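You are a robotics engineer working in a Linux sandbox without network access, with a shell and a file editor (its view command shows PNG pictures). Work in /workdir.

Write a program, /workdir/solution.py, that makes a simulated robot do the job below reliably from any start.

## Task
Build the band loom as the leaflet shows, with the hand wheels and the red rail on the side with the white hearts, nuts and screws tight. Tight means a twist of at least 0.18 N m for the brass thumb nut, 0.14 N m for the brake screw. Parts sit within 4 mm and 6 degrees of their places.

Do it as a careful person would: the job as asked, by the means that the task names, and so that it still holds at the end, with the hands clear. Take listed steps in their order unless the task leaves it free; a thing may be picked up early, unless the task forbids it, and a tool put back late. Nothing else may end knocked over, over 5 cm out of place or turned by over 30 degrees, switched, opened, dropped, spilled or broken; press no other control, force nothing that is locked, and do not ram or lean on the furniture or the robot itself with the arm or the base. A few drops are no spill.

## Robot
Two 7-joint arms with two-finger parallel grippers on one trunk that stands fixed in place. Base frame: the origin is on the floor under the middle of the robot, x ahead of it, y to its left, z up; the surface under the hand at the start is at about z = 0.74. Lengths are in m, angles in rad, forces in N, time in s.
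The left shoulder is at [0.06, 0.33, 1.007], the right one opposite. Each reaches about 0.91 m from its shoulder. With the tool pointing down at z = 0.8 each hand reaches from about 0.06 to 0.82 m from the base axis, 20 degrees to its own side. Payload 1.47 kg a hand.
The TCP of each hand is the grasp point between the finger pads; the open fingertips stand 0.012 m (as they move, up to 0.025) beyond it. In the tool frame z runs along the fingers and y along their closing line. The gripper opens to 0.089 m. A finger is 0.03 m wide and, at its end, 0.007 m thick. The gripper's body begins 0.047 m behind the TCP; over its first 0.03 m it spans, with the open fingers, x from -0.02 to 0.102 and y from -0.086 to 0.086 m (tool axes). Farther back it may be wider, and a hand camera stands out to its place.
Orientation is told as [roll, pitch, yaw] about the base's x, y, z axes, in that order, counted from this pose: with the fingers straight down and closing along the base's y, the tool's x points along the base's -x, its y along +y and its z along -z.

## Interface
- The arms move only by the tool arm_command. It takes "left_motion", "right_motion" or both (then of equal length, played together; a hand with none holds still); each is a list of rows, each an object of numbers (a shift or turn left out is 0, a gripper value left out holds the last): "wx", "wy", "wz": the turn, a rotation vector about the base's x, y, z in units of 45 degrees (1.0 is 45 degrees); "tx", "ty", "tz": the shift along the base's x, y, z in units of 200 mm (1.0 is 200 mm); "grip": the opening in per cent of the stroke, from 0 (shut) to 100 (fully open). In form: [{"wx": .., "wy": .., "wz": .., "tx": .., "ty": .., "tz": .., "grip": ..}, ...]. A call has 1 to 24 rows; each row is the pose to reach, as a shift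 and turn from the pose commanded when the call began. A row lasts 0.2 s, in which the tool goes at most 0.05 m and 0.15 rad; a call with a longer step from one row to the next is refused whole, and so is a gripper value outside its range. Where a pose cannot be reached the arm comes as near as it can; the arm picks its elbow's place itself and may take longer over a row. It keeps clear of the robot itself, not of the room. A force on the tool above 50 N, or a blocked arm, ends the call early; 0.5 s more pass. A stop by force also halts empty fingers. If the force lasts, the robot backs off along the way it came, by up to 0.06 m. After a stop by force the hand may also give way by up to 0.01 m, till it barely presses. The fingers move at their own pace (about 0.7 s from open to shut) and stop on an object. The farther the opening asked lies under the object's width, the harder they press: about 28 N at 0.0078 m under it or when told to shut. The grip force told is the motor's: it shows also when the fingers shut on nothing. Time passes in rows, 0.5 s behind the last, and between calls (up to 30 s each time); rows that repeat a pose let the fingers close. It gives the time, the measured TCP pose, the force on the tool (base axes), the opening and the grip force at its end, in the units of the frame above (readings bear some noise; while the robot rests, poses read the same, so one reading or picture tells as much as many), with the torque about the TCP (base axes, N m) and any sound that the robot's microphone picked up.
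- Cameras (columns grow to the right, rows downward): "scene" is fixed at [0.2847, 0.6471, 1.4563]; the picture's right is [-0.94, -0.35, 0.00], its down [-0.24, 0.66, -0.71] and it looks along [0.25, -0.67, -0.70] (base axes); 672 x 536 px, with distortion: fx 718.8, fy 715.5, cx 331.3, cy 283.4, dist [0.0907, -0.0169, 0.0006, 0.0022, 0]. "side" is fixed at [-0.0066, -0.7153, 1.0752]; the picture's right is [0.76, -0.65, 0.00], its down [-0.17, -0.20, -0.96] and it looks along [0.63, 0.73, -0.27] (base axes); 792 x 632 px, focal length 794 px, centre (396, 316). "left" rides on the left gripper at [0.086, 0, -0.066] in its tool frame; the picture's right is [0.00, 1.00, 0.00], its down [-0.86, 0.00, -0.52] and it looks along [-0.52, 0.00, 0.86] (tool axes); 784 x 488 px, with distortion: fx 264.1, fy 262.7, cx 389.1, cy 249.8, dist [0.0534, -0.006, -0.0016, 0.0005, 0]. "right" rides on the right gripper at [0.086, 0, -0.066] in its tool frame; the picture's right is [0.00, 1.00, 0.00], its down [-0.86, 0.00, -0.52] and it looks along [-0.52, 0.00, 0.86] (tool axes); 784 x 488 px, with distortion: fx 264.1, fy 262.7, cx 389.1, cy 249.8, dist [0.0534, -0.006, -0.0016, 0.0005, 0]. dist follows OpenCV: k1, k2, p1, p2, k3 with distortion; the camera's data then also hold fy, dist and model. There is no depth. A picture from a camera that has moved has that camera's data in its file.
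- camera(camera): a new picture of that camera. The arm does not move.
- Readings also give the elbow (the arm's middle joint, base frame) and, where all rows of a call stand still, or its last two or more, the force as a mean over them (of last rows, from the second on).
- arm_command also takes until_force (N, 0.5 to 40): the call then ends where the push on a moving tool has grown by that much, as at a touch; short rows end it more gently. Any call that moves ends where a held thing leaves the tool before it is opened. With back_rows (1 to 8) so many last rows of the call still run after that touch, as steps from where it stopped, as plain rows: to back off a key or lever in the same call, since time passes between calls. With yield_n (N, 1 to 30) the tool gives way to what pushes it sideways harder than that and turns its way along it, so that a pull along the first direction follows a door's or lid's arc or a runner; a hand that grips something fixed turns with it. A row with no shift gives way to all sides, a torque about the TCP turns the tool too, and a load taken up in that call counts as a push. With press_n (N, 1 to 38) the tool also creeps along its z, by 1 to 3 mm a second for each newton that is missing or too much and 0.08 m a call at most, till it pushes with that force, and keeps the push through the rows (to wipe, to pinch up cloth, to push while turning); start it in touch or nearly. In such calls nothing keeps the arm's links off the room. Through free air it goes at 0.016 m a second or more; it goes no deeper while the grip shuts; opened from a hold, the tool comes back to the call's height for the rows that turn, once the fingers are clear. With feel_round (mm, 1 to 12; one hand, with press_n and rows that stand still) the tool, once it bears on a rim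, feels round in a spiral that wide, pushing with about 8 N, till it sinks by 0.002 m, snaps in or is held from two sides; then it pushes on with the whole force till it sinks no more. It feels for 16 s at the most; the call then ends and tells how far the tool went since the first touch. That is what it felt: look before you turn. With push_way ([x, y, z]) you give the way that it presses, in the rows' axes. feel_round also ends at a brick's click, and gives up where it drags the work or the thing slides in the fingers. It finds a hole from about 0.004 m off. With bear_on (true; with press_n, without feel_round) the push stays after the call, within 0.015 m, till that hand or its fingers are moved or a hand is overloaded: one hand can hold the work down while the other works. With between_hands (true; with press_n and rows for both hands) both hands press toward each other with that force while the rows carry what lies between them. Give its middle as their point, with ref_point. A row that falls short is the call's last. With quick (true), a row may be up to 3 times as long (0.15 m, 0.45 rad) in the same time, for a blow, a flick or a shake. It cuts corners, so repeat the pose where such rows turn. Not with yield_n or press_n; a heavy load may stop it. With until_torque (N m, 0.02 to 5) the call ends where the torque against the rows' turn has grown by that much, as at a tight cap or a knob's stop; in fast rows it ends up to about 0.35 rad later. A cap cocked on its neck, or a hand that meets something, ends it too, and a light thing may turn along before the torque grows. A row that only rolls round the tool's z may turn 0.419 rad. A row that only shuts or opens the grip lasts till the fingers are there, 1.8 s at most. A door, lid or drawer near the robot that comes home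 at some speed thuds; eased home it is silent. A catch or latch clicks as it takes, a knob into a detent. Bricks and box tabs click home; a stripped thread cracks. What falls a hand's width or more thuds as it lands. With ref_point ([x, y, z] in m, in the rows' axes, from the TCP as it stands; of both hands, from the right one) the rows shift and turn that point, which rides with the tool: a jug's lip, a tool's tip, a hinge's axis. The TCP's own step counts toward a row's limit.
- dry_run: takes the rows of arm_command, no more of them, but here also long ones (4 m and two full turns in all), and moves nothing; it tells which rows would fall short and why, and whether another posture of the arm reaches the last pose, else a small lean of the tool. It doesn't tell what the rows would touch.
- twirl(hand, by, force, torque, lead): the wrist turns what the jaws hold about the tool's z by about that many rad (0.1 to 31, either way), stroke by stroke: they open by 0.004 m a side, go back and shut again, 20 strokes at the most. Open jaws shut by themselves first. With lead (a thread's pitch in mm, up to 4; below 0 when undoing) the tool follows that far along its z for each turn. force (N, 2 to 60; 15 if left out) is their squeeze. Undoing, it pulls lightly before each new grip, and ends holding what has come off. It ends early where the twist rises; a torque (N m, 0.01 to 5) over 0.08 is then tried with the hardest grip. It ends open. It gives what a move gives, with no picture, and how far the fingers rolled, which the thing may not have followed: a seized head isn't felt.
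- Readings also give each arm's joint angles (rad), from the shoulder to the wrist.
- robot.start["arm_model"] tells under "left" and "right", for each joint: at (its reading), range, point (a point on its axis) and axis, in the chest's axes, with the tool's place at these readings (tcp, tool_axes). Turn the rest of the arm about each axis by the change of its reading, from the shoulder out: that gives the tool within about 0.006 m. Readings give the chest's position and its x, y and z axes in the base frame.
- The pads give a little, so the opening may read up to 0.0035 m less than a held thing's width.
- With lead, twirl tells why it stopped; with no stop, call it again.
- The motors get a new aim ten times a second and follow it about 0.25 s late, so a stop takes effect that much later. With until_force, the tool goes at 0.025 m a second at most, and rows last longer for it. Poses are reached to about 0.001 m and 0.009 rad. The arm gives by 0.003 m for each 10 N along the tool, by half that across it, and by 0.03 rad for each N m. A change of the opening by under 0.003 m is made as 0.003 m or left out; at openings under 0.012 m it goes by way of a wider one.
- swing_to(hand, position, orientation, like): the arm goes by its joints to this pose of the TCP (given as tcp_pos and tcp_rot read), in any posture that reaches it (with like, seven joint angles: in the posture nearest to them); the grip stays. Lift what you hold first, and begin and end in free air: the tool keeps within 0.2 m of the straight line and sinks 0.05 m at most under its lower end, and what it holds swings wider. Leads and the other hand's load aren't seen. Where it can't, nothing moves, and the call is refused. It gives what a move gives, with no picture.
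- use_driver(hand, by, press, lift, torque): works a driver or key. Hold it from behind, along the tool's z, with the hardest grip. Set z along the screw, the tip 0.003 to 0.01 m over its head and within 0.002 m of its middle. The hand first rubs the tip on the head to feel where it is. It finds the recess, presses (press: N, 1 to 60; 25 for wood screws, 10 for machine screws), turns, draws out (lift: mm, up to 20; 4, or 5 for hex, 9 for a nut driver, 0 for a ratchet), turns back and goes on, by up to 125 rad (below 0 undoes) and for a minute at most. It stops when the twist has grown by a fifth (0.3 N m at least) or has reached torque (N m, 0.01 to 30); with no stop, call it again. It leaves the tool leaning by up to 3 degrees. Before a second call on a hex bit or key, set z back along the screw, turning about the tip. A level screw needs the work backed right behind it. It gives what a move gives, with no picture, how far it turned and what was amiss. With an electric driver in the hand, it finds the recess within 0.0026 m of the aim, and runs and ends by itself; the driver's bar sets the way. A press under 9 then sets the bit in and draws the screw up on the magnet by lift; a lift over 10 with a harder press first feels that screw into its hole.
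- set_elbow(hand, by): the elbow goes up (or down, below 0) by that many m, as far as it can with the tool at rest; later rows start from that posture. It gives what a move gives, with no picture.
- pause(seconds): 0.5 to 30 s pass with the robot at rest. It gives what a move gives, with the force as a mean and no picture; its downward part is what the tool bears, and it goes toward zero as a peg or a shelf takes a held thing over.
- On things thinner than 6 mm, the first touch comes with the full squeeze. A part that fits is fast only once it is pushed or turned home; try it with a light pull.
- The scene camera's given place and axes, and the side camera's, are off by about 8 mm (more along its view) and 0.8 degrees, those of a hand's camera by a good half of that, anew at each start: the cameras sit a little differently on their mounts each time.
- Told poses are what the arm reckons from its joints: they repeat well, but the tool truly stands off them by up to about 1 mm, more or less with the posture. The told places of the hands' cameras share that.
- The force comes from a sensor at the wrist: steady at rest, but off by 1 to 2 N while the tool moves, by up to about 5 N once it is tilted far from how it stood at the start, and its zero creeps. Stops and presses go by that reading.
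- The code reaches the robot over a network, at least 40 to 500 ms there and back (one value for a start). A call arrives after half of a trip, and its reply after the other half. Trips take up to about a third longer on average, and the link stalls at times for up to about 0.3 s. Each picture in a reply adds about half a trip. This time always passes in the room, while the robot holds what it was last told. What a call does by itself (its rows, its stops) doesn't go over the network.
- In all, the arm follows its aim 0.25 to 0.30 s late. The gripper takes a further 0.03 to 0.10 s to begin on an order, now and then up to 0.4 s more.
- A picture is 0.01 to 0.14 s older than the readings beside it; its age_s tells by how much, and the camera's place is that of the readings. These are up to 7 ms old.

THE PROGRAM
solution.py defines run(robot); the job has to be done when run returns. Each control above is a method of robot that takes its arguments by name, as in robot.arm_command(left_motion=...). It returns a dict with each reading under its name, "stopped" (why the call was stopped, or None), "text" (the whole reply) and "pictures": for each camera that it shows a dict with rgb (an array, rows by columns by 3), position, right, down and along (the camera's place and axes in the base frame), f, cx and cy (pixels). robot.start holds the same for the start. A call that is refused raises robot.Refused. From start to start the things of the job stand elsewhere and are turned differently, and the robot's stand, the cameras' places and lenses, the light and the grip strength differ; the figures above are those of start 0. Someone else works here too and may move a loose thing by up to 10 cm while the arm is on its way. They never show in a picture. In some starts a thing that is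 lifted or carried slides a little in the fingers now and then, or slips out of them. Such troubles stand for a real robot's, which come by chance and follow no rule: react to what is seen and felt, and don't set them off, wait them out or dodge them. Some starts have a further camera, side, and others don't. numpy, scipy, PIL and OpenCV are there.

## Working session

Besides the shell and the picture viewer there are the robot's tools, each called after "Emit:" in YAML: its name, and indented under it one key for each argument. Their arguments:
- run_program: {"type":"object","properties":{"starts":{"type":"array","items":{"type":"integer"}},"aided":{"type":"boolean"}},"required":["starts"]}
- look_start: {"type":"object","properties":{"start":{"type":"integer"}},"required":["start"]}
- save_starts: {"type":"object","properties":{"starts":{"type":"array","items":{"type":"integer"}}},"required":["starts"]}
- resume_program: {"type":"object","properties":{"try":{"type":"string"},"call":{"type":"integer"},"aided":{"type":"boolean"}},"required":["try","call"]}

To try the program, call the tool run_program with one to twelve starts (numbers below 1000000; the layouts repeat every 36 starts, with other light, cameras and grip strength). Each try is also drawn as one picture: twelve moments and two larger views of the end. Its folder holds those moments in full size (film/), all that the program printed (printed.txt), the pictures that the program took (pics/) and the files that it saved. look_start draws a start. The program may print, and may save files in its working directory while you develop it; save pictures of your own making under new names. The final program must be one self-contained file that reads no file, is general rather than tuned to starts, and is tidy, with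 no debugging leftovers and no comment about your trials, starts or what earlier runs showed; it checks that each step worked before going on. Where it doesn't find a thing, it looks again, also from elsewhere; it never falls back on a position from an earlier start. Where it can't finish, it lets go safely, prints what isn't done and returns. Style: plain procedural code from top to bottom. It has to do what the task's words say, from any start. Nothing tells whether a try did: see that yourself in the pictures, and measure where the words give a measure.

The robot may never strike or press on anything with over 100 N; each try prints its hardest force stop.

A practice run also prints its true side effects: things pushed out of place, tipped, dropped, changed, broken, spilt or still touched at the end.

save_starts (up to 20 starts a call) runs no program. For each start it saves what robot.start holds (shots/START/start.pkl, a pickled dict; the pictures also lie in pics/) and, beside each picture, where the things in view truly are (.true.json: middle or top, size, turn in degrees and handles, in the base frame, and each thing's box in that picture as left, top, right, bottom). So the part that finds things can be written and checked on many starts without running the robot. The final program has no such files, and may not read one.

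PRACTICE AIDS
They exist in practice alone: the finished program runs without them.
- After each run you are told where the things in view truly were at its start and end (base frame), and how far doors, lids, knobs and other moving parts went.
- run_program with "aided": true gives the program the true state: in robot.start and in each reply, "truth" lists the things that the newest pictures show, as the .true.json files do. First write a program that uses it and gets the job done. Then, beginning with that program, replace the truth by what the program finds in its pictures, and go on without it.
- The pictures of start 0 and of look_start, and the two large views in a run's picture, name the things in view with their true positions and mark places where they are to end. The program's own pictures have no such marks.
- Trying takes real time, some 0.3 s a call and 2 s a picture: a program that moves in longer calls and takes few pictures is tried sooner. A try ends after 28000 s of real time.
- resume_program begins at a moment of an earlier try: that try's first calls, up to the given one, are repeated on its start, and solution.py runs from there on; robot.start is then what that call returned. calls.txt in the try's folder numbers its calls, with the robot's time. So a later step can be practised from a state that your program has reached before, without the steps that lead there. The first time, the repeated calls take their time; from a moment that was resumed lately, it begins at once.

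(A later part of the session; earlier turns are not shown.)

```bash
cd /workdir; cat src/g_plan.py
```

```text
# ---------------------------------------------------------------- planning grips

def grips_of(kind):
    """Tool poses in a thing's frame, the widths there, and costs that are low for a broad hold near the middle."""
    model = S["models"][kind]
    if "grips" not in model:
        across, back = (a.ravel() * MM for a in np.meshgrid(np.arange(-14.5, 15), np.arange(0.5, 25)))
        found = []
        for axis, width, points, insets in GRIPS[kind]:
            width, reach, rows = width * MM, tip_reach(width * MM), []
            by_faces = model["round"] and axis[2] == 1
            under = width / 2 - (1.2 if by_faces else 0.5) * MM
            pads = [np.c_[across, np.full(across.shape, side * under), reach - back] for side in (-1, 1)]
            R = turn_onto(Y, axis) @ turn(Y, [0] if by_faces else np.arange(0, 360, 15))[:, None] @ turn(Z, [0, 180])
            R = R.reshape(-1, 3, 3)
            asides = (0, -0.01, 0.01, -0.02, 0.02)[:5 if by_faces else 3 if model["size"] < 0.06 else 1]
            for point, inset, aside in itertools.product(np.array(points) * MM, np.array(insets) * MM, asides):
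                tools = pose(point - R @ [aside, 0, reach - inset], R)
                room = gaps(placed_boxes(hand_model(width + PLAY), tools), placed_boxes(model, np.eye(4))).min(1)
                rows += [(T, min(inside(model, apply(T, pad)).sum() for pad in pads), length(point), aside)
                         for T in tools[room > (2 if model["round"] else 4) * MM]]
            broadest = min(max(row[1] for row in rows), 250)
            found += [(T, width, 0.25 * broadest / min(area, broadest) + 5 * offset + 50 * abs(aside), aside == 0)
                      for T, area, offset, aside in rows if area > 0.15 * broadest]
        model["grips"] = dict(zip(("tools", "widths", "costs", "centred"), map(np.array, zip(*found))))
    return model["grips"]


def variants(model, T):
    """The poses in which a thing looks just as it does at this one."""
    if not model["round"]:
        return T @ pose(R=model["flips"])
    level = unit(np.cross(Z, T[:3, 2])) if abs(T[2, 2]) < 0.9999 else Y
    R = np.stack([np.cross(level, T[:3, 2]), level, T[:3, 2]], 1)
    return pose(T[:3, 3], (R @ model["flips"][:, None] @ turn(Z, np.arange(0, 360, 15))).reshape(-1, 3, 3))


def aligned(model, T, goal):
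    """The pose that is as good as the goal and needs the least turn from T."""
    options = goal[:3, :3] @ model["flips"]
    if model["round"]:
        options = [turn_onto(T[:3, 2], R[:, 2]) @ T[:3, :3] for R in options]
    return pose(goal[:3, 3], max(options, key=lambda R: np.trace(R.T @ T[:3, :3])))


def backed(T, distance):
    return shifted(T, -distance * T[..., :3, 2])


def efforts(tools, gap, rise, around):
    """For both hands, what it costs to work at each tool pose: coming along the fingers and going straight up."""
    costs = np.full((2, len(tools)), np.inf)
    ok = np.flatnonzero((tools[:, 2, 2] < -0.38) & (np.abs(tools[:, 2, 1]) < 0.72))
    room = np.full(len(tools), 0.008)
    for back, up in ((0, 0), (APPROACH / 2, 0), (APPROACH, 0), (0, rise / 2), (0, rise)):
        if len(ok):
            room[ok] = np.minimum(room[ok], hand_room(shifted(backed(tools[ok], back), up * Z), gap, around, 0.011))
            ok = ok[room[ok] > 0.6 * MM]
    for k, hand in enumerate(HANDS):
        near = ok[length(tools[ok, :3, 3] - 0.25 * tools[ok, :3, 2] - shoulder(hand)) < 0.8]
        if len(near):
            poses = np.concatenate([tools[near], backed(tools[near], APPROACH), shifted(tools[near], rise * Z)])
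            joints, reached = in_reach(hand, poses)
            reached &= gaps(forearm_boxes(hand, joints), around) > 0.01
            joints, reached = joints.reshape(3, -1, 7), reached.reshape(3, -1).all(0)
            strain = 0.02 * joints[0, :, 6] ** 2 + 0.1 * joints[0, :, 4] ** 2 + 2 * np.maximum(0.9 - joints[..., 3].min(0), 0)
            slant = 2.5 * (1 + tools[near, 2, 2]) + 1.5 * np.abs(tools[near, 2, 1])
            costs[k, near] = np.where(reached, strain + slant + 120 * (0.008 - room[near]), np.inf)
        for T in (T for failed, T in S["failed"] if failed == hand):
            costs[k] += 1.5 * (length(tools[:, :3, 3] - T[:3, 3]) < 0.02) * (
                np.einsum("nij,ij->n", tools[:, :3, :3], T[:3, :3]) > 2.8)
    return costs


def holds(kind, spot, around, grips, wanted, play, leans=(0,)):
    """For both hands and each wanted grip: the least cost and the tool pose of holding a thing at a spot.

    A thing may lean about its x in the closing fingers, at a cost.
    """
    poses = np.array([variants(S["models"][kind], spot_pose(spot) @ pose(R=turn(X, lean))) for lean in leans])
    tools = poses.reshape(-1, 1, 4, 4) @ grips["tools"]
    costs = np.full((2,) + tools.shape[:2], np.inf)
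    for width in np.unique(grips["widths"][wanted]):
        some = wanted & (grips["widths"] == width)
        costs[:, :, some] = efforts(tools[:, some].reshape(-1, 4, 4), width + play, spot["depth"] + HOVER,
                                    around).reshape(2, len(tools), -1)
    costs += np.repeat(np.abs(leans) / 12, poses.shape[1])[:, None]
    return costs.min(1), tools[costs.argmin(1), np.arange(len(wanted))]


def make_spot(on, at, depth=0, **details):
    """A place for a part, given in the frame of the thing it is on; depth is how far the part goes down into it."""
    return dict(on=on, at=at, depth=depth, **details)


def spot_pose(spot):
    return spot["on"]["pose"] @ spot["at"]


def depth_of(thing):
    """How far a thing has to rise to be free of what it may be in or on."""
    return max([0.018] + [seat["depth"] for seat in empty_seats(thing["kind"])
                          if length(spot_pose(seat)[:2, 3] - thing["pose"][:2, 3]) < 0.01])


def stopovers(thing, around):
    """Free places where a thing can be put down to be gripped anew or by the other hand."""
    model, mat = S["models"][thing["kind"]], every("mat")[0]
    x, y = np.meshgrid(np.arange(-0.15, 0.151, 0.015), np.arange(-0.39, 0.391, 0.015))
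    points = np.c_[x.ravel(), y.ravel(), np.zeros(x.size)]
    frames = mat["pose"] @ pose(points + 0.03 * Z)
    room = gaps((frames, np.tile([1e-3, 1e-3, 0.03], (len(points), 1))), around, 0.08)
    reach = np.max([length(frames[:, :2, 3] - shoulder(hand)[:2]) for hand in HANDS], 0)
    worth, spots = np.minimum(room, 0.065) - 0.15 * np.abs(reach - 0.58), []
    for _ in range(3):
        point = points[np.argmax(np.where(room > min(model["radius"], 0.025) + 0.008, worth, -9))]
        worth = worth - 0.05 * (length(points - point) < 0.12)
        for up in model["rests"]:
            R = turn(Z, np.arange(0, 360, 45)) @ turn_onto(up, Z)
            spots += [make_spot(mat, pose(point + lowest(model, r) * Z, r)) for r in R[distinct(model, R, 10)]]
    return [spot for spot in spots if gaps(placed_boxes(model, spot_pose(spot)), around).min() > 0.01
            and covers("mat", apply(spot_pose(spot), model["body"]), -0.01).all()]


def route(thing, goal, hops, play):
    """The cheapest way of a thing to its goal in so many moves at the most: its cost and its first move."""
    kind, around, grips = thing["kind"], obstacles([thing]), grips_of(thing["kind"])
    wanted = grips["centred"] | (play < PLAY)
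    spots = [goal, make_spot(thing, np.eye(4), depth_of(thing))]
    options = [holds(kind, goal, around, grips, wanted, play),
               holds(kind, spots[1], around, grips, wanted, play, (0, -10, 10, -18, 18) if "rail" in kind else (0,))]
    wanted = (grips["centred"] & (hops > 2)) | np.isfinite(options[0][0]).any(0) | np.isfinite(options[1][0]).any(0)
    if hops > 1 and np.isfinite(options[1][0]).any():
        spots += stopovers(thing, around)
        options += [holds(kind, spot, around, grips, wanted, play) for spot in spots[2:]]
    costs = np.array([option[0] + grips["costs"] / 2 for option in options])
    moves = np.array([(costs + leaving).min((1, 2)) for leaving in costs]) + 1.2
    moves[:, 1] = np.inf
    remaining = np.r_[0, np.full(len(spots) - 1, np.inf)]
    for _ in range(hops - 1):
        remaining = np.minimum(remaining, (moves + remaining).min(1))
    stop = np.argmin(moves[1] + remaining)
    k, g = np.unravel_index(np.argmin(costs[1] + costs[stop]), costs.shape[1:])
    return dict(cost=moves[1, stop] + remaining[stop], thing=thing, spot=spots[stop], hand=HANDS[k], play=play,
                grip=grips["tools"][g], width=grips["widths"][g], take=options[1][1][k, g], put=options[stop][1][k, g])


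def plan(things, goal):
    """The next move for one of the things, the one that gets to the goal most easily if any gets there at once."""
    best = min((route(thing, goal, 1, PLAY) for thing in things), key=lambda way: way["cost"])
    for thing, (hops, play, good) in itertools.product(things, ((2, PLAY, 3.3), (3, PLAY / 2, 9))):
        if best["cost"] > (good if thing is things[0] else 99):
            best = min(best, route(thing, goal, hops, play), key=lambda way: way["cost"])
    return best
```

```bash
cd /workdir; cat src/h_handle.py
```

```text
# ---------------------------------------------------------------- keeping track

def seated():
    return [seat["part"] for seat in S["seats"] if seat["part"]]


def claim(thing):
    """Notes the seat in which a thing sits, or on whose thread it stands."""
    model = S["models"][thing["kind"]]
    for seat in empty_seats(thing["kind"]):
        goal = spot_pose(seat)
        x, y, z = thing["pose"][:3, 3] - goal[:3, 3]
        z -= np.clip(z, -THREAD * bool(seat["torque"]), 0)
        angle = angles_to(model, thing["pose"][:3, :3], goal[None, :3, :3])[0]
        if length(np.array([x, y, z])) < 3 * MM and angle < np.clip(0.2 / model["radius"], 1.5, 8):
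            seat["part"] = thing


def covered(thing):
    """Whether a seated part lies on this one."""
    boxes = placed_boxes(S["models"][thing["kind"]], shifted(thing["pose"], 0.01 * Z))
    return any(gaps(boxes, placed_boxes(S["models"][part["kind"]], part["pose"])).min() < -2 * MM
               for part in seated() if part["pose"][2, 3] > thing["pose"][2, 3] + 5 * MM)


def loose(things):
    return [thing for thing in things if not any(thing is part for part in seated())]


def shift_loom(T):
    """Gives the base a new pose, and with it the parts in their seats."""
    base = every("base")[0]
    back, base["pose"] = inverse(base["pose"]), levelled(T, BASE_Z)
    for part in seated():
        part["pose"] = base["pose"] @ back @ part["pose"]


def refit(thing, views, others):
    """Fits a resting thing anew in close views; gives how well and how fully it shows there, and its pose."""
    kind = thing["kind"]
    flat = laid_flat(S["models"][kind], thing["pose"])
    give = 0.002 if flat is not None and length(step_between(flat, thing["pose"])[3:]) < 0.02 else 0.02
    T = fit_pose(kind, thing["pose"], views, others, (6, 4, 3, 2, 1.5, 1.5), (0.002, 0.002, give / 20, give, give, 0.05))
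    return *agreement(kind, T, views, others), T


def follow_loom(views, held=()):
    """Measures the base anew, for the work may have dragged it; tells how well it shows."""
    base, fits = every("base")[0], []
    model, others, start = S["models"]["base"], known([base]) + list(held), base["pose"]
    x, y, angle = (a.ravel() for a in np.meshgrid(np.arange(-24, 25, 2), np.arange(-24, 25, 2), np.arange(-6, 7)))
    tries, scores = start @ pose(np.c_[x, y, 0 * x] * MM, turn(Z, angle)), np.zeros(len(x))
    for view in views:
        edges = shown_edges(model, start, view, others)[::2]
        if len(edges):
            scores += len(edges) * outline_match(model, tries, prepared(view, "blue", ()), 2 * MM, edges)[1]
    for T, bonus in ((start, 0.03), (tries[np.argmax(scores)], 0)):
        shift_loom(T)
        score, count, T = refit(base, views, others)
        fits.append((score * (count > 0.05) + bonus, T))
    score, T = max(fits, key=lambda fit: fit[0])
    log("loom", np.round([fit[0] for fit in fits], 2), (step_between(start, T) * 1000)[[0, 1, 5]].round(1))
    shift_loom(T if score > SURE else start)
    return score


def lose(thing):
    """Notes that a thing is not known to be where it was."""
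    thing.update(last=thing["pose"], pose=None)
    for seat in S["seats"]:
        if seat["part"] is thing:
            seat["part"] = None


def check_round(views, things):
    """Makes sure that those of the things that are near by are where they were."""
    missing = []
    for thing in things:
        near = [view for view in views if length(view["camera"][:3, 3] - thing["pose"][:3, 3]) < 0.32]
        if near and thing["kind"] not in ("mat", "leaflet", "base"):
            score, count, T = refit(thing, near, known([thing]))
            moved = len(near) > 1 and length(T[:3, 3] - thing["pose"][:3, 3]) > (3 + thing.get("doubts", 0)) * MM
            log("   round", thing["kind"], round(score, 2), round(count, 2), (step_between(thing["pose"], T) * 1000).round(1)) if count > 0.5 and score < 0.45 or len(views) > 1 and not loose([thing]) else None
            if count > 0.5 and (moved or score < 0.28 - 0.14 * thing.get("doubts", 0)):
                missing.append(thing)
    for thing in missing:
        lose(thing)
    if missing:
        raise Trouble(f"the {missing[0]['kind']} does not show where it was")


def find_again(thing):
    """Looks for a thing at its last place, then round it, then everywhere."""
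    last = thing["last"][:3, 3].copy()
    views = look_closer(last, 3, 0.2 + S["models"][thing["kind"]]["size"] / 3)
    find([thing], views, last, 0.012, 0.45 - 0.05 * thing.get("doubts", 0), True)
    if thing["pose"] is None and not seek([thing], views, last, 0.14):
        if thing["kind"] not in GRIPS:
            S["things"] = [other for other in S["things"] if other is not thing]
            return
        seek_everywhere([thing], views, 1)
    stayed = length(thing["pose"][:3, 3] - thing["last"][:3, 3]) < 4 * MM
    thing.update(doubts=thing.get("doubts", 0) + 1 if stayed else 0, views=None)
    claim(thing)
    log("found again", thing["kind"], desc(thing["pose"]), round(thing["merit"], 2), stayed, "loose" if loose([thing]) else "seated")


def check_loom():
    """Looks at the loom from several sides, follows it if it was moved, and checks the parts that lie uppermost."""
    base = every("base")[0]
    views = look_closer(on_base(0, 0, 20), 3, 0.24)
    if follow_loom(views) < SURE:
        things, S["things"] = S["things"], [thing for thing in S["things"] if thing["kind"] == "mat"]
        fits = [c for c in candidates("base", views, base["pose"][:3, 3], 0.13, False, 2) if c["merit"] > 0.25]
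        S["things"] = things
        if fits:
            shift_loom(aligned(S["models"]["base"], base["pose"], max(fits, key=lambda c: c["merit"])["pose"]))
            follow_loom(views)
    check_round(views, [part for part in seated() if not covered(part)])


def locate(spot, view, held=()):
    """Measures in a picture what a spot is on; tells whether that shows."""
    under = spot["on"]
    if under["kind"] == "mat":
        return True
    if follow_loom([view], held) < SURE and under["kind"] == "base":
        return False
    if under["kind"] != "base":
        score, _, T = refit(under, [view], known([under]) + list(held))
        log("ref", round(score, 2), (step_between(under["pose"], T) * 1000).round(1))
        if score < LIKELY:
            return False
        under["pose"] = T
    return True


# ---------------------------------------------------------------- picking up and setting down

def reach_in(hand, tool):
    """Goes the last stretch along the fingers; tells whether they got there without meeting anything."""
    rows = [backed(tool, d * MM) for d in (10, 7.5, 5, 2.5, 0)]
    stopped = move(hand, backed(tool, 0.04), rest=1) or move(hand, rows, until_force=4)
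    return not stopped or length(step_between(tool, tool_pose(hand))[:3]) < 3 * MM


def back_off(hand, gap):
    grip(hand, gap)
    move(hand, backed(tool_pose(hand), APPROACH), pace=0.4, rest=1)


def pick_up(way):
    """Looks at the part from close by, grips it and lifts it."""
    hand, thing, gap = way["hand"], way["thing"], way["width"] + way["play"]
    travel(hand, backed(way["take"], APPROACH), gap)
    view = take_view(hand)
    score, _, T = refit(thing, [view], known([thing]))
    step = step_between(thing["pose"], T)
    log("pick", thing["kind"], round(score, 2), (step * 1000).round(1), desc(T))
    if score < 0.48 - 0.12 * thing.get("doubts", 0) or length(step[:3]) > 5 * MM * (1 + thing.get("doubts", 0)):
        lose(thing)
        raise Trouble(f"the {thing['kind']} does not show where it was")
    tool, thing["pose"] = T @ inverse(thing["pose"]) @ way["take"], T
    check_round([view], loose(known([thing])))
    depth, reached = depth_of(thing), reach_in(hand, tool)
    if reached:
        grip(hand, 0)
    lose(thing)
    if not reached or not -2.8 * MM < finger_gap(hand) - way["width"] < 1.2 * MM:
        S["failed"].append((hand, way["take"]))
        back_off(hand, gap)
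        raise Trouble(f"the {thing['kind']} was not gripped as planned")
    off = apply(inverse(tool_pose(hand)), tool[:3, 3]) * [1, 0, 1]
    thing.update(in_hand=pose(off) @ inverse(way["grip"]), width=finger_gap(hand), doubts=0)
    S["held"][hand] = thing
    if move(hand, shifted(tool_pose(hand), Z * (depth + HOVER)), pace=0.3):
        raise Trouble(f"the {thing['kind']} could not be lifted")


def see_in_hand(hand, view, doubt=0.1):
    """Measures how the part sits between the fingers; a slide has to fit better than no slide by the doubt."""
    thing, tool, others = S["held"][hand], view["tool"], known()
    kind, start, view = thing["kind"], view["tool"] @ thing["in_hand"], dict(view, gap=view["gap"] + 3 * MM)
    model, level = S["models"][kind], unit(np.cross(tool[:3, 1], Z))
    axes = np.stack([level, tool[:3, 1], np.cross(level, tool[:3, 1])], 1)
    pad = pose(apply(tool, Z * (tip_reach(thing["width"]) - 6 * MM)), axes)
    expected = len(shown_edges(model, start, view, others))

    def fit(shift, angle, spread, doubt):
        guess = pad @ pose(np.array(shift) * MM, turn(Y, angle)) @ inverse(pad) @ start
        T = fit_pose(kind, guess, [view], others, (5, 4, 3, 2), (7e-4, 1e-3, spread[0], 0.003, spread[1], 0.003), axes)
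        aside, across, rise, _, angle, _ = step_between(np.eye(4), inverse(pad) @ T @ inverse(start) @ pad)
        shown = min(len(shown_edges(model, T, view, others)) / max(expected, 1), 1)
        cost = doubt * (2 if -rise < 2 * MM and abs(angle) < 0.1 else 1) + 15 * abs(aside) + max(-4 * rise, 30 * rise)
        return agreement(kind, T, [view], others)[0] * shown - cost - 0.35 * abs(angle), across / MM, T

    fits = [fit((aside, across, 0), 0, (15e-5, 0.002), 0) for aside in (-1.5, 0, 1.5) for across in (-1.5, 0, 1.5)]
    across = max(fits, key=lambda fit: fit[0])[1]
    fits += [fit((0, across, -drop), angle, (0.004, 0.04), doubt)
             for drop in (-3, 0, 3, 6, 10, 15) for angle in (0, -6, 6, -13, 13, -22, 22)]
    worth, _, T = max(fits, key=lambda fit: fit[0])
    log("in hand", *[f"{f[0]:.2f} {(step_between(np.eye(4), inverse(pad) @ f[2] @ inverse(start) @ pad) * 1000)[[0, 1, 2, 4]].round(1)}" for f in (max(fits[:9], key=lambda fit: fit[0]), max(fits[9:], key=lambda fit: fit[0]))], "SLID" * bool(worth > max(f[0] for f in fits[:9])))
    if worth > 0.22:
        thing["in_hand"] = inverse(tool) @ T
    return worth


def line_up(way, doubt):
    """Holds the part over its spot and measures both in one picture; gives the tool pose that seats it."""
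    hand, thing, spot, tool = way["hand"], way["thing"], way["spot"], way["put"]
    model, checked = S["models"][thing["kind"]], False
    for _ in range(5):
        tool = aligned(model, tool @ thing["in_hand"], spot_pose(spot)) @ inverse(thing["in_hand"])
        if length(step_between(tool, way["put"]) * np.repeat([1, 0.05], 3)) > 5 * MM and np.isinf(efforts(
                tool[None], way["width"] + PLAY / 2, spot["depth"], obstacles())[HANDS.index(hand), 0]):
            raise Trouble(f"the {thing['kind']} has slid too far in the fingers")
        travel(hand, shifted(tool, Z * (spot["depth"] + HOVER)))
        view = take_view(hand)
        see_in_hand(hand, view, doubt)
        if not locate(spot, view, [dict(thing, pose=view["tool"] @ thing["in_hand"])]) and not checked:
            check_loom()
            checked = True
            continue
        better = aligned(model, tool @ thing["in_hand"], spot_pose(spot)) @ inverse(thing["in_hand"])
        step = step_between(tool, better)
        if length(step[:3]) < 4 * MM and length(step[3:]) < 0.07:
            return better
    raise Trouble(f"the {thing['kind']} could not be lined up")


def sink(hand, goal, level=np.inf):
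    """Lowers the tool gently onto a pose till it bears; below the level, it makes sure that it didn't just graze."""
    while True:
        rises = np.arange(tool_pose(hand)[2, 3] - goal[2, 3], 0, -1.25 * MM)[1:]
        stopped = move(hand, shifted(goal, np.outer(np.r_[rises, 0], Z)), until_force=4)
        if not stopped or tool_pose(hand)[2, 3] > level - 0.7 * MM:
            return
        level = tool_pose(hand)[2, 3]


def lower(hand, tool, depth):
    """Lowers the part into its seat; tells how much too high it ends.

    Where it meets a rim, it is lifted a little and tried at the likeliest place that has not failed yet,
    and rather on the side to which the rim pushes it.
    """
    across = unit(tool[:3, 1] * [1, 1, 0])
    grid = np.stack(np.meshgrid(np.arange(-16, 17), np.arange(-12, 13)), 2) * 0.2
    prior, shifts = np.exp(-length(grid / [0.8, 0.6])), MM * grid @ [np.cross(Z, across), across]
    aim, lift, level, tries, unloaded = tool, depth + HOVER, np.inf, 0, contact_force(hand)
    while True:
        move(hand, [pose([*tool_pose(hand)[:2, 3], tool[2, 3] + lift], tool[:3, :3]), shifted(aim, lift * Z)], rest=1)
        sink(hand, shifted(aim, -5 * MM * Z), tool[2, 3] + level)
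        here, push = tool_pose(hand)[:3, 3], (contact_force(hand) - unloaded)[:2]
        left, tries = here[2] - tool[2, 3], tries - 1
        log("left", round(left * 1000, 1), "aim, at", (np.array([np.cross(Z, across), across]) @ np.c_[aim[:3, 3] - tool[:3, 3], here - tool[:3, 3]] * 1000).T.ravel().round(1), "push", (np.array([np.cross(Z, across), across])[:, :2] @ push).round(1))
        if left < level - 3 * MM:
            level, aims, chances, tries = left, shifted(aim, shifts), prior, 6 if left < SLACK else 32
        if left < 2 * MM or not tries:
            return left
        away = aims[..., :2, 3] - here[:2]
        chances = chances * (1 - 0.85 * np.exp(-(length(away) / (0.55 * MM)) ** 4))
        chances = chances * (1 - 0.3 * np.exp(-(length(aims[..., :2, 3] - aim[:2, 3]) / (0.4 * MM)) ** 2))
        chances = chances * np.exp(np.clip(length(push) - 1.2, 0, 1) * np.tanh(away @ unit(push) / (0.5 * MM)))
        aim, lift = aims.reshape(-1, 4, 4)[np.argmax(cv2.GaussianBlur(chances, (0, 0), 2))], left + 2.5 * MM


def let_go(hand, gap):
    thing = S["held"][hand]
    thing["pose"], S["held"][hand] = tool_pose(hand) @ thing["in_hand"], None
    back_off(hand, gap)


def set_down(way):
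    """Sets the held part in its spot, lets go, and sees that it stays there."""
    hand, thing, spot, left = way["hand"], way["thing"], way["spot"], 0
    for doubt in (0.1, 0.03):
        tool = line_up(way, doubt)
        if spot["depth"]:
            left = lower(hand, tool, spot["depth"])
        else:
            sink(hand, shifted(tool, -0.015 * Z))
        if left < SLACK:
            break
        move(hand, shifted(tool_pose(hand), Z * (spot["depth"] + HOVER - left)), pace=0.2)
    else:
        raise Trouble(f"the {thing['kind']} did not go in")
    let_go(hand, way["width"] + way["play"])
    view = take_view(hand)
    shown = locate(spot, view, [thing])
    thing["pose"] = aligned(S["models"][thing["kind"]], thing["pose"], spot_pose(spot))
    score, _, T = refit(thing, [view], known([thing]))
    step = step_between(thing["pose"], T)
    log("placed", round(score, 2), (step * 1000).round(1))
    if "torque" in spot:
        spot.update(tight=not spot["torque"], turned=0)
    if not shown or left > 3 * MM or score < 0.35 or length(step[:3]) > 2.5 * MM or length(step[3:]) > 0.08:
        lose(thing)
        raise Trouble(f"the {thing['kind']} needs a second look")
    if spot["on"]["kind"] == "mat" or "rail" in thing["kind"]:
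        thing["pose"] = T
    claim(thing)
    check_round([view], loose(known([thing])))


def put_aside(hand):
    """Sets the held part down on the mat or back in its holder; failing that, on what is under it."""
    thing, mat, around = S["held"][hand], every("mat")[0], obstacles()
    see_in_hand(hand, take_view(hand))
    grips = dict(tools=inverse(thing["in_hand"])[None], widths=np.array([thing["width"]]))
    spots = stopovers(thing, around)
    if thing["kind"] in HOLDERS and any(length(holder["pose"][:2, 3] - thing["last"][:2, 3]) < 0.01
                                        for holder in every(HOLDERS[thing["kind"]])):
        spots.append(make_spot(mat, inverse(mat["pose"]) @ thing["last"], 0.018))
    ways = []
    for spot in spots:
        costs, tools = (a[HANDS.index(hand), 0] for a in holds(thing["kind"], spot, around, grips, np.array([True]), PLAY / 2))
        ways.append(dict(cost=costs + 3 * length(tools[:3, 3] - tool_pose(hand)[:3, 3]) - 100 * spot["depth"], hand=hand,
                         thing=thing, spot=spot, put=tools, width=thing["width"], play=PLAY / 2))
    ways.sort(key=lambda way: way["cost"])
    for way in [way for way in ways if way["cost"] < 99][:2]:
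        try:
            return set_down(way)
        except Trouble:
            if not S["held"][hand]:
                raise
    if ways:
        travel(hand, pose([*spot_pose(ways[0]["spot"])[:2, 3], max(tool_pose(hand)[2, 3], 0.87)], tool_pose(hand)[:3, :3]))
    let_down(hand)


def let_down(hand):
    """Lowers the held part till it bears on whatever is under it, and lets go."""
    thing = S["held"][hand]
    sink(hand, shifted(tool_pose(hand), Z * (TABLE_Z - tool_pose(hand)[2, 3])))
    let_go(hand, thing["width"] + PLAY)
    lose(thing)


def fasten(seat):
    """Grips a nut or screw that stands on its thread from above, and turns it till it is tight."""
    thing, kind = seat["part"], seat["kind"]
    radius, underside = S["models"][kind]["drums"][0, :2]
    gap, rise = 2 * radius + PLAY, underside + 2 * MM + tip_reach(2 * radius) - THREAD
    tools = pose(spot_pose(seat)[:3, 3] + rise * Z, turn(Z, np.arange(0, 360, 15)) @ TOOL_AT_ZERO)
    costs = efforts(tools, gap, HOVER, obstacles([thing]))
    k, g = np.unravel_index(np.argmin(costs), costs.shape)
    if np.isinf(costs[k, g]):
        raise Blocked(f"the {kind} can't be reached from above")
    hand = HANDS[k]
    travel(hand, backed(tools[g], APPROACH), gap)
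    on_thread(seat, take_view(hand))
    home, stopped = pose(spot_pose(seat)[:3, 3] + rise * Z, tools[g, :3, :3]), None
    if not reach_in(hand, backed(home, THREAD - thread_run(seat))):
        stopped = "the fingers met something"
        S["failed"].append((hand, tools[g]))
    for _ in range(0 if stopped else 4):
        reply = command("twirl", hand=hand, by=15, lead=PITCH / MM, torque=seat["torque"])
        stopped, seat["turned"] = reply["stopped"], seat["turned"] + abs(reply["fingers rolled"])
        if stopped:
            break
        if tool_pose(hand)[2, 3] < home[2, 3] + 0.5 * MM:
            move(hand, backed(tool_pose(hand), 2.5 * MM))
    back_off(hand, gap)
    log("turned", seat["turned"])
    drop = on_thread(seat, take_view(hand))
    if "torque" not in str(stopped) or max(drop, thread_run(seat)) < 0.75 * THREAD:
        lose(thing)
        raise Trouble(f"the {kind} is not tight: {stopped}")
    seat["tight"], thing["pose"] = True, aligned(S["models"][kind], thing["pose"], shifted(spot_pose(seat), -THREAD * Z))


def thread_run(seat):
    """How far the turns made so far should have taken a nut or screw down its thread."""
    return min(seat["turned"] * PITCH / (2 * np.pi), THREAD)


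def on_thread(seat, view):
    """Makes sure that a nut or screw is on its thread, and measures how far down it is."""
    thing, kind = seat["part"], seat["kind"]
    shown, axis, others = locate(seat, view), spot_pose(seat), known([thing])
    fits = [fit_pose(kind, shifted(axis, -drop * Z), [view], others, (4, 3, 2, 1.5, 1.5), (4e-4, 4e-4, 0.004, 0.01, 0.01, 1e-4))
            for drop in np.arange(0, 1.1 * THREAD, THREAD / 2)]
    score, T = max(((agreement(kind, T, [view], others)[0], T) for T in fits), key=lambda fit: fit[0])
    log("on thread", round(score, 2), (step_between(axis, T) * 1000).round(1), desc(T))
    thing["pose"] = shifted(axis, -thread_run(seat) * Z)
    if score * (shown or thing.get("doubts", 0) > 0) < 0.3 - 0.1 * thing.get("doubts", 0):
        lose(thing)
        raise Trouble(f"the {kind} does not show on its thread")
    return axis[2, 3] - T[2, 3]
```

```bash
cd /workdir; cat src/i_task.py src/f_survey.py
```

```text
# ---------------------------------------------------------------- the loom

def seats():
    """The leaflet's steps 2 to 9: where each part goes, how far it slides in, and the twist that makes it tight."""
    base, rail = every("base")[0], every("red rail")[0]
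    along, across = turn(Z, 90), turn(Y, 90)
    rows = [("notched post", base, (x, y, 18), along, 16, 0) for y in (-110, 110) for x in (68, -68)]
    rows += [("grooved post", base, (x, 0, 18), turn(Z, -90 * np.sign(x)), 105, 0) for x in (59, -59)]
    rows += [("warp beam", base, (0, 110, 38), across, 20, 0), ("cloth beam", base, (0, -110, 38), across, 20, 0)]
    rows += [("red rail", base, (-68, 0, 55), along, 37, 0), ("blue rail", base, (68, 0, 55), along, 37, 0)]
    rows += [("washer", base, (x, 0, 68), along, 25, 0) for x in (68, -68)]
    rows += [("nut", base, (x, 0, 85), along, 11, 0.26) for x in (68, -68)]
    rows += [("screw", rail, (x, 0, 11), along, 14, 0.2) for x in (110, -110)]
    rows += [("heddle", base, (0, 0, 45), along, 53, 0)]
    return [make_spot(on, pose(np.array(at) * MM, R), depth * MM, kind=kind, torque=torque,
                      part=None, tight=not torque, turned=0, mishaps=0)
            for kind, on, at, R, depth, torque in rows]


def undone():
    return [seat for seat in S["seats"] if not (seat["part"] and seat["tight"])]


def recover():
    """Empties the hands and finds what is missing, after a look at the loom if it may have been pushed."""
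    missing = [thing["last"][:3, 3] for thing in lost(S["things"])]
    if any(S["held"].values()) or (missing and covers("base", np.array(missing), 0.02).any()):
        check_loom()
    for hand in HANDS:
        if S["held"][hand]:
            put_aside(hand)
    for thing in lost(S["things"]):
        find_again(thing)


def work_on(seat):
    """Makes one move toward a seat: tightens its part, brings one to it, or sets one down for a better grip."""
    if seat["part"]:
        return fasten(seat)
    parts = loose(every(seat["kind"]))
    way = plan(parts, seat)
    if way["cost"] > 99:
        lose(min(parts, key=lambda part: part["merit"]))
        raise Blocked(f"no way to grip the {seat['kind']} was found")
    log("PLAN", seat["kind"], way["hand"], round(way["cost"], 1), "final" if way["spot"] is seat else "stop")
    end = way["take"]
    try:
        pick_up(way)
        end = way["put"]
        set_down(way)
    except Trouble as trouble:
        if isinstance(trouble, Blocked) or S["held"][way["hand"]]:
            S["failed"].append((way["hand"], end))
        raise


def build():
    """Takes the leaflet's steps in their order, and after a mishap goes on from how things then stand."""
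    for _ in range(120):
        try:
            recover()
            if not undone():
                check_loom()
                return
            checkpoint(undone()[0]["kind"])
            work_on(undone()[0])
        except (Trouble, S["robot"].Refused) as trouble:
            say("Trying again:", trouble)
            log("TROUBLE", trouble)
            seat = (undone() or S["seats"][-1:])[0]
            seat["mishaps"] += 1
            if seat["mishaps"] > 9:
                raise
    raise Trouble("there were too many moves")


def clear_hands():
    """Sets down what is still held, and takes both hands away from the work."""
    for hand in HANDS:
        for step in (put_aside, let_down, park):
            try:
                if S["held"][hand] or step is park:
                    step(hand)
            except (Trouble, S["robot"].Refused) as trouble:
                print("While clearing the hands:", trouble)


def park(hand):
    if length(tool_pose(hand)[:3, 3] - park_pose(hand)[:3, 3]) > 0.02:
        cross(hand, park_pose(hand), None, 0)


def run(robot):
    try:
        set_up(robot)
        find_parts(look_round())
        S["seats"] = seats()
        build()
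    except (Trouble, robot.Refused) as trouble:
        print("Giving up:", trouble)
    clear_hands()
    left = [seat["kind"] for seat in undone()] if S["seats"] else ["all parts"]
    print("Not done: " + ", ".join(left) if left else "The loom is built.")


# ---------------------------------------------------------------- the first look round

def set_up(robot):
    start = robot.start
    S.update(robot=robot, reading=start, arms=start["arm_model"], chest=np.array(start["chest position"]), things=[],
             seats=[], failed=[], held=dict.fromkeys(HANDS), mount=dict.fromkeys(HANDS, np.eye(4)), zero=dict.fromkeys(HANDS, np.zeros(7)),
             models={kind: make_model(shape) for kind, shape in SHAPES.items()})
    for hand in HANDS:
        move(hand, shifted(tool_pose(hand), Z * (1.1 - tool_pose(hand)[2, 3])), gap=FULL_GAP)
    for hand in HANDS:
        swing(hand, park_pose(hand))


def add(*kinds):
    things = [dict(kind=kind, pose=None) for kind in kinds]
    S["things"] += things
    return things


def levelled(T, height):
    return pose([*T[:2, 3], height], turn(Z, np.degrees(np.arctan2(T[1, 0], T[0, 0]))))


def on_base(x, y, z=0):
    """A point given in mm from the middle of the base's top, with the hearts toward -x."""
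    return apply(every("base")[0]["pose"], np.array([x, y, z]) * MM)


def find_base():
    """Finds the base and the leaflet from high above, and turns the base's frame by the hearts."""
    base, leaflet = add("base", "leaflet")
    views = []
    for hand, y in (("left", 0.05), ("left", 0.2), ("right", -0.15)):
        views += look(hand, np.array([0.58, y, MAT_Z]), 3, 0.43)
        find([base], views[::-1], (0.55, 0), (0.35, 0.4), 0.15)
        find([leaflet], views, (0.8, 0), 0.3, 0.15)
        if not lost(S["things"]):
            break
    else:
        raise Trouble("the base or the leaflet was not found")
    base["pose"] = levelled(base["pose"], BASE_Z)
    whiteness = [sum(at_pixels(view["rgb"], project(view, on_base(x, y))[0]).min().item()
                     for y in (-55, 55) for view in base["views"]) for x in (-69, 69)]
    if whiteness[1] > whiteness[0]:
        base["pose"] = base["pose"] @ pose(R=turn(Z, 180))
    return views


def find_mat(views):
    """The mat is the green patch round the base."""
    x, y = np.meshgrid(np.arange(-500, 500, 4), np.arange(-700, 700, 4))
    points = apply(every("base")[0]["pose"], np.stack([x, y, np.full(x.shape, -24)], 2) * MM)
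    votes = np.zeros(x.shape)
    for view in views:
        uv = project(view, points)[0]
        votes += at_pixels(view["free"], uv) * (has_colour(at_pixels(view["rgb"], uv), "green") - 0.4)
    green = cv2.morphologyEx((votes > 0.5).astype(np.uint8), cv2.MORPH_OPEN, np.ones((3, 3)))
    patch = max(cv2.findContours(green, cv2.RETR_EXTERNAL, cv2.CHAIN_APPROX_NONE)[0], key=cv2.contourArea)
    corners = cv2.boxPoints(cv2.minAreaRect(points[patch[:, 0, 1], patch[:, 0, 0], :2].astype(np.float32)))
    short = min(corners[1] - corners[0], corners[2] - corners[1], key=length)
    guess = pose([*corners.mean(0), MAT_Z], turn(Z, np.degrees(np.arctan2(short[1], short[0]))))
    fitted = fit_pose("mat", guess, views, known(), (8, 6, 4, 3, 2), (0.02, 0.02, 1e-5, 1e-5, 1e-5, 0.1))
    add("mat")[0]["pose"] = fitted


def look_round():
    """Takes pictures of the whole work place with both hands, and calibrates their cameras on the base."""
    views = find_base()
    base, leaflet = S["things"]
    middle = on_base(0, 0)
    for hand, places in (("left", [(-0.12, 0.33), (0.1, 0.36), (0.2, 0.15)]), ("right", [(-0.1, -0.33), (0.1, -0.3)])):
        views += look(hand, middle, 4)
        for x, y in places:
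            views += look(hand, middle + [x, y, 0], 2)
    calibrate(views, (14, 12, 10, 8, 6, 5, 4, 4, 3, 3, 2, 2, 1.5))
    for hand in HANDS:
        if agreement("base", base["pose"], [view for view in views if view["hand"] == hand])[0] < 0.5:
            raise Trouble(f"the {hand} camera could not be calibrated")
    leaflet["pose"] = fit_pose("leaflet", leaflet["pose"], views, known([leaflet]), (8, 6, 4, 3))
    return views


def look_closer(point, count, distance):
    """Pictures of a place by the hand that is nearer to it, or else by the other."""
    for hand in sorted(HANDS, key=lambda hand: (not S["held"][hand], length(shoulder(hand) - point))):
        views = look(hand, point, count, distance)
        if views:
            return views
    return []


def seek(things, views, middle, reach, least=LIKELY):
    """Finds things in the views, looking closer where a fit is doubtful; tells whether all are found."""
    for thorough in (False, True):
        doubtful = find(things, views, middle, reach, thorough=thorough)
        for c in doubtful[:len(lost(things)) + 2]:
            same = [thing for thing in lost(things) if thing["kind"] == c["kind"]]
            if same and not overlaps(c["kind"], c["pose"], known()):
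                close = look_closer(c["pose"][:3, 3], 3, 0.15 + S["models"][c["kind"]]["size"] / 2)
                views += close
                find(lost(things), close + c["views"][:max(2 - len(close), 0)], c["pose"][:3, 3], 0.03, least, True)
        if not lost(things):
            return True
    return False


def seek_everywhere(things, views, first=0):
    """Searches the whole work place, with more pictures from elsewhere for as long as something is missing."""
    rounds = [([], LIKELY), ([(x, y) for y in (380, 130, -130, -380) for x in (-140, 170)], LIKELY - 0.04),
              ([(x, y) for y in (-460, -230, 0, 230, 460) for x in (-180, 40, 260)], LIKELY - 0.09)]
    for places, least in rounds[first:]:
        views += [view for x, y in places for view in look_closer(on_base(x, y, -24), 1, 0.24)]
        if seek(things, views[-22:], on_base(60, 0), (0.33, 0.58) if places else (0.31, 0.47), least):
            return
    raise Trouble(f"the {lost(things)[0]['kind']} was not found")


def find_holder(thing):
    """A holder is under the thing that it holds."""
    kind = HOLDERS[thing["kind"]]
    along = thing["pose"][:3, 2 if S["models"][thing["kind"]]["round"] else 0]
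    guess = pose(thing["pose"][:3, 3], turn(Z, np.degrees(np.arctan2(along[1], along[0]))))
    guess = levelled(guess, ground_under(guess[:3, 3]) - S["models"][kind]["low"][2])
    guess = fit_pose(kind, guess, thing["views"], known(), (3, 2), (0.001, 0.001, 1e-5, 1e-5, 1e-5, 0.01))
    add(kind)[0]["pose"] = guess


def find_parts(views):
    find_mat(views)
    held = add(*HOLDERS)
    seek_everywhere(held, views)
    for thing in held:
        find_holder(thing)
    for kinds in (["screw block"], ["red rail", "blue rail"], ["notched post"] * 4 + ["grooved post"] * 2,
                  ["washer"] * 2, ["nut"] * 2, ["screw"] * 2):
        seek_everywhere(add(*kinds), views)
    for thing in S["things"]:
        thing.pop("views", None)
```

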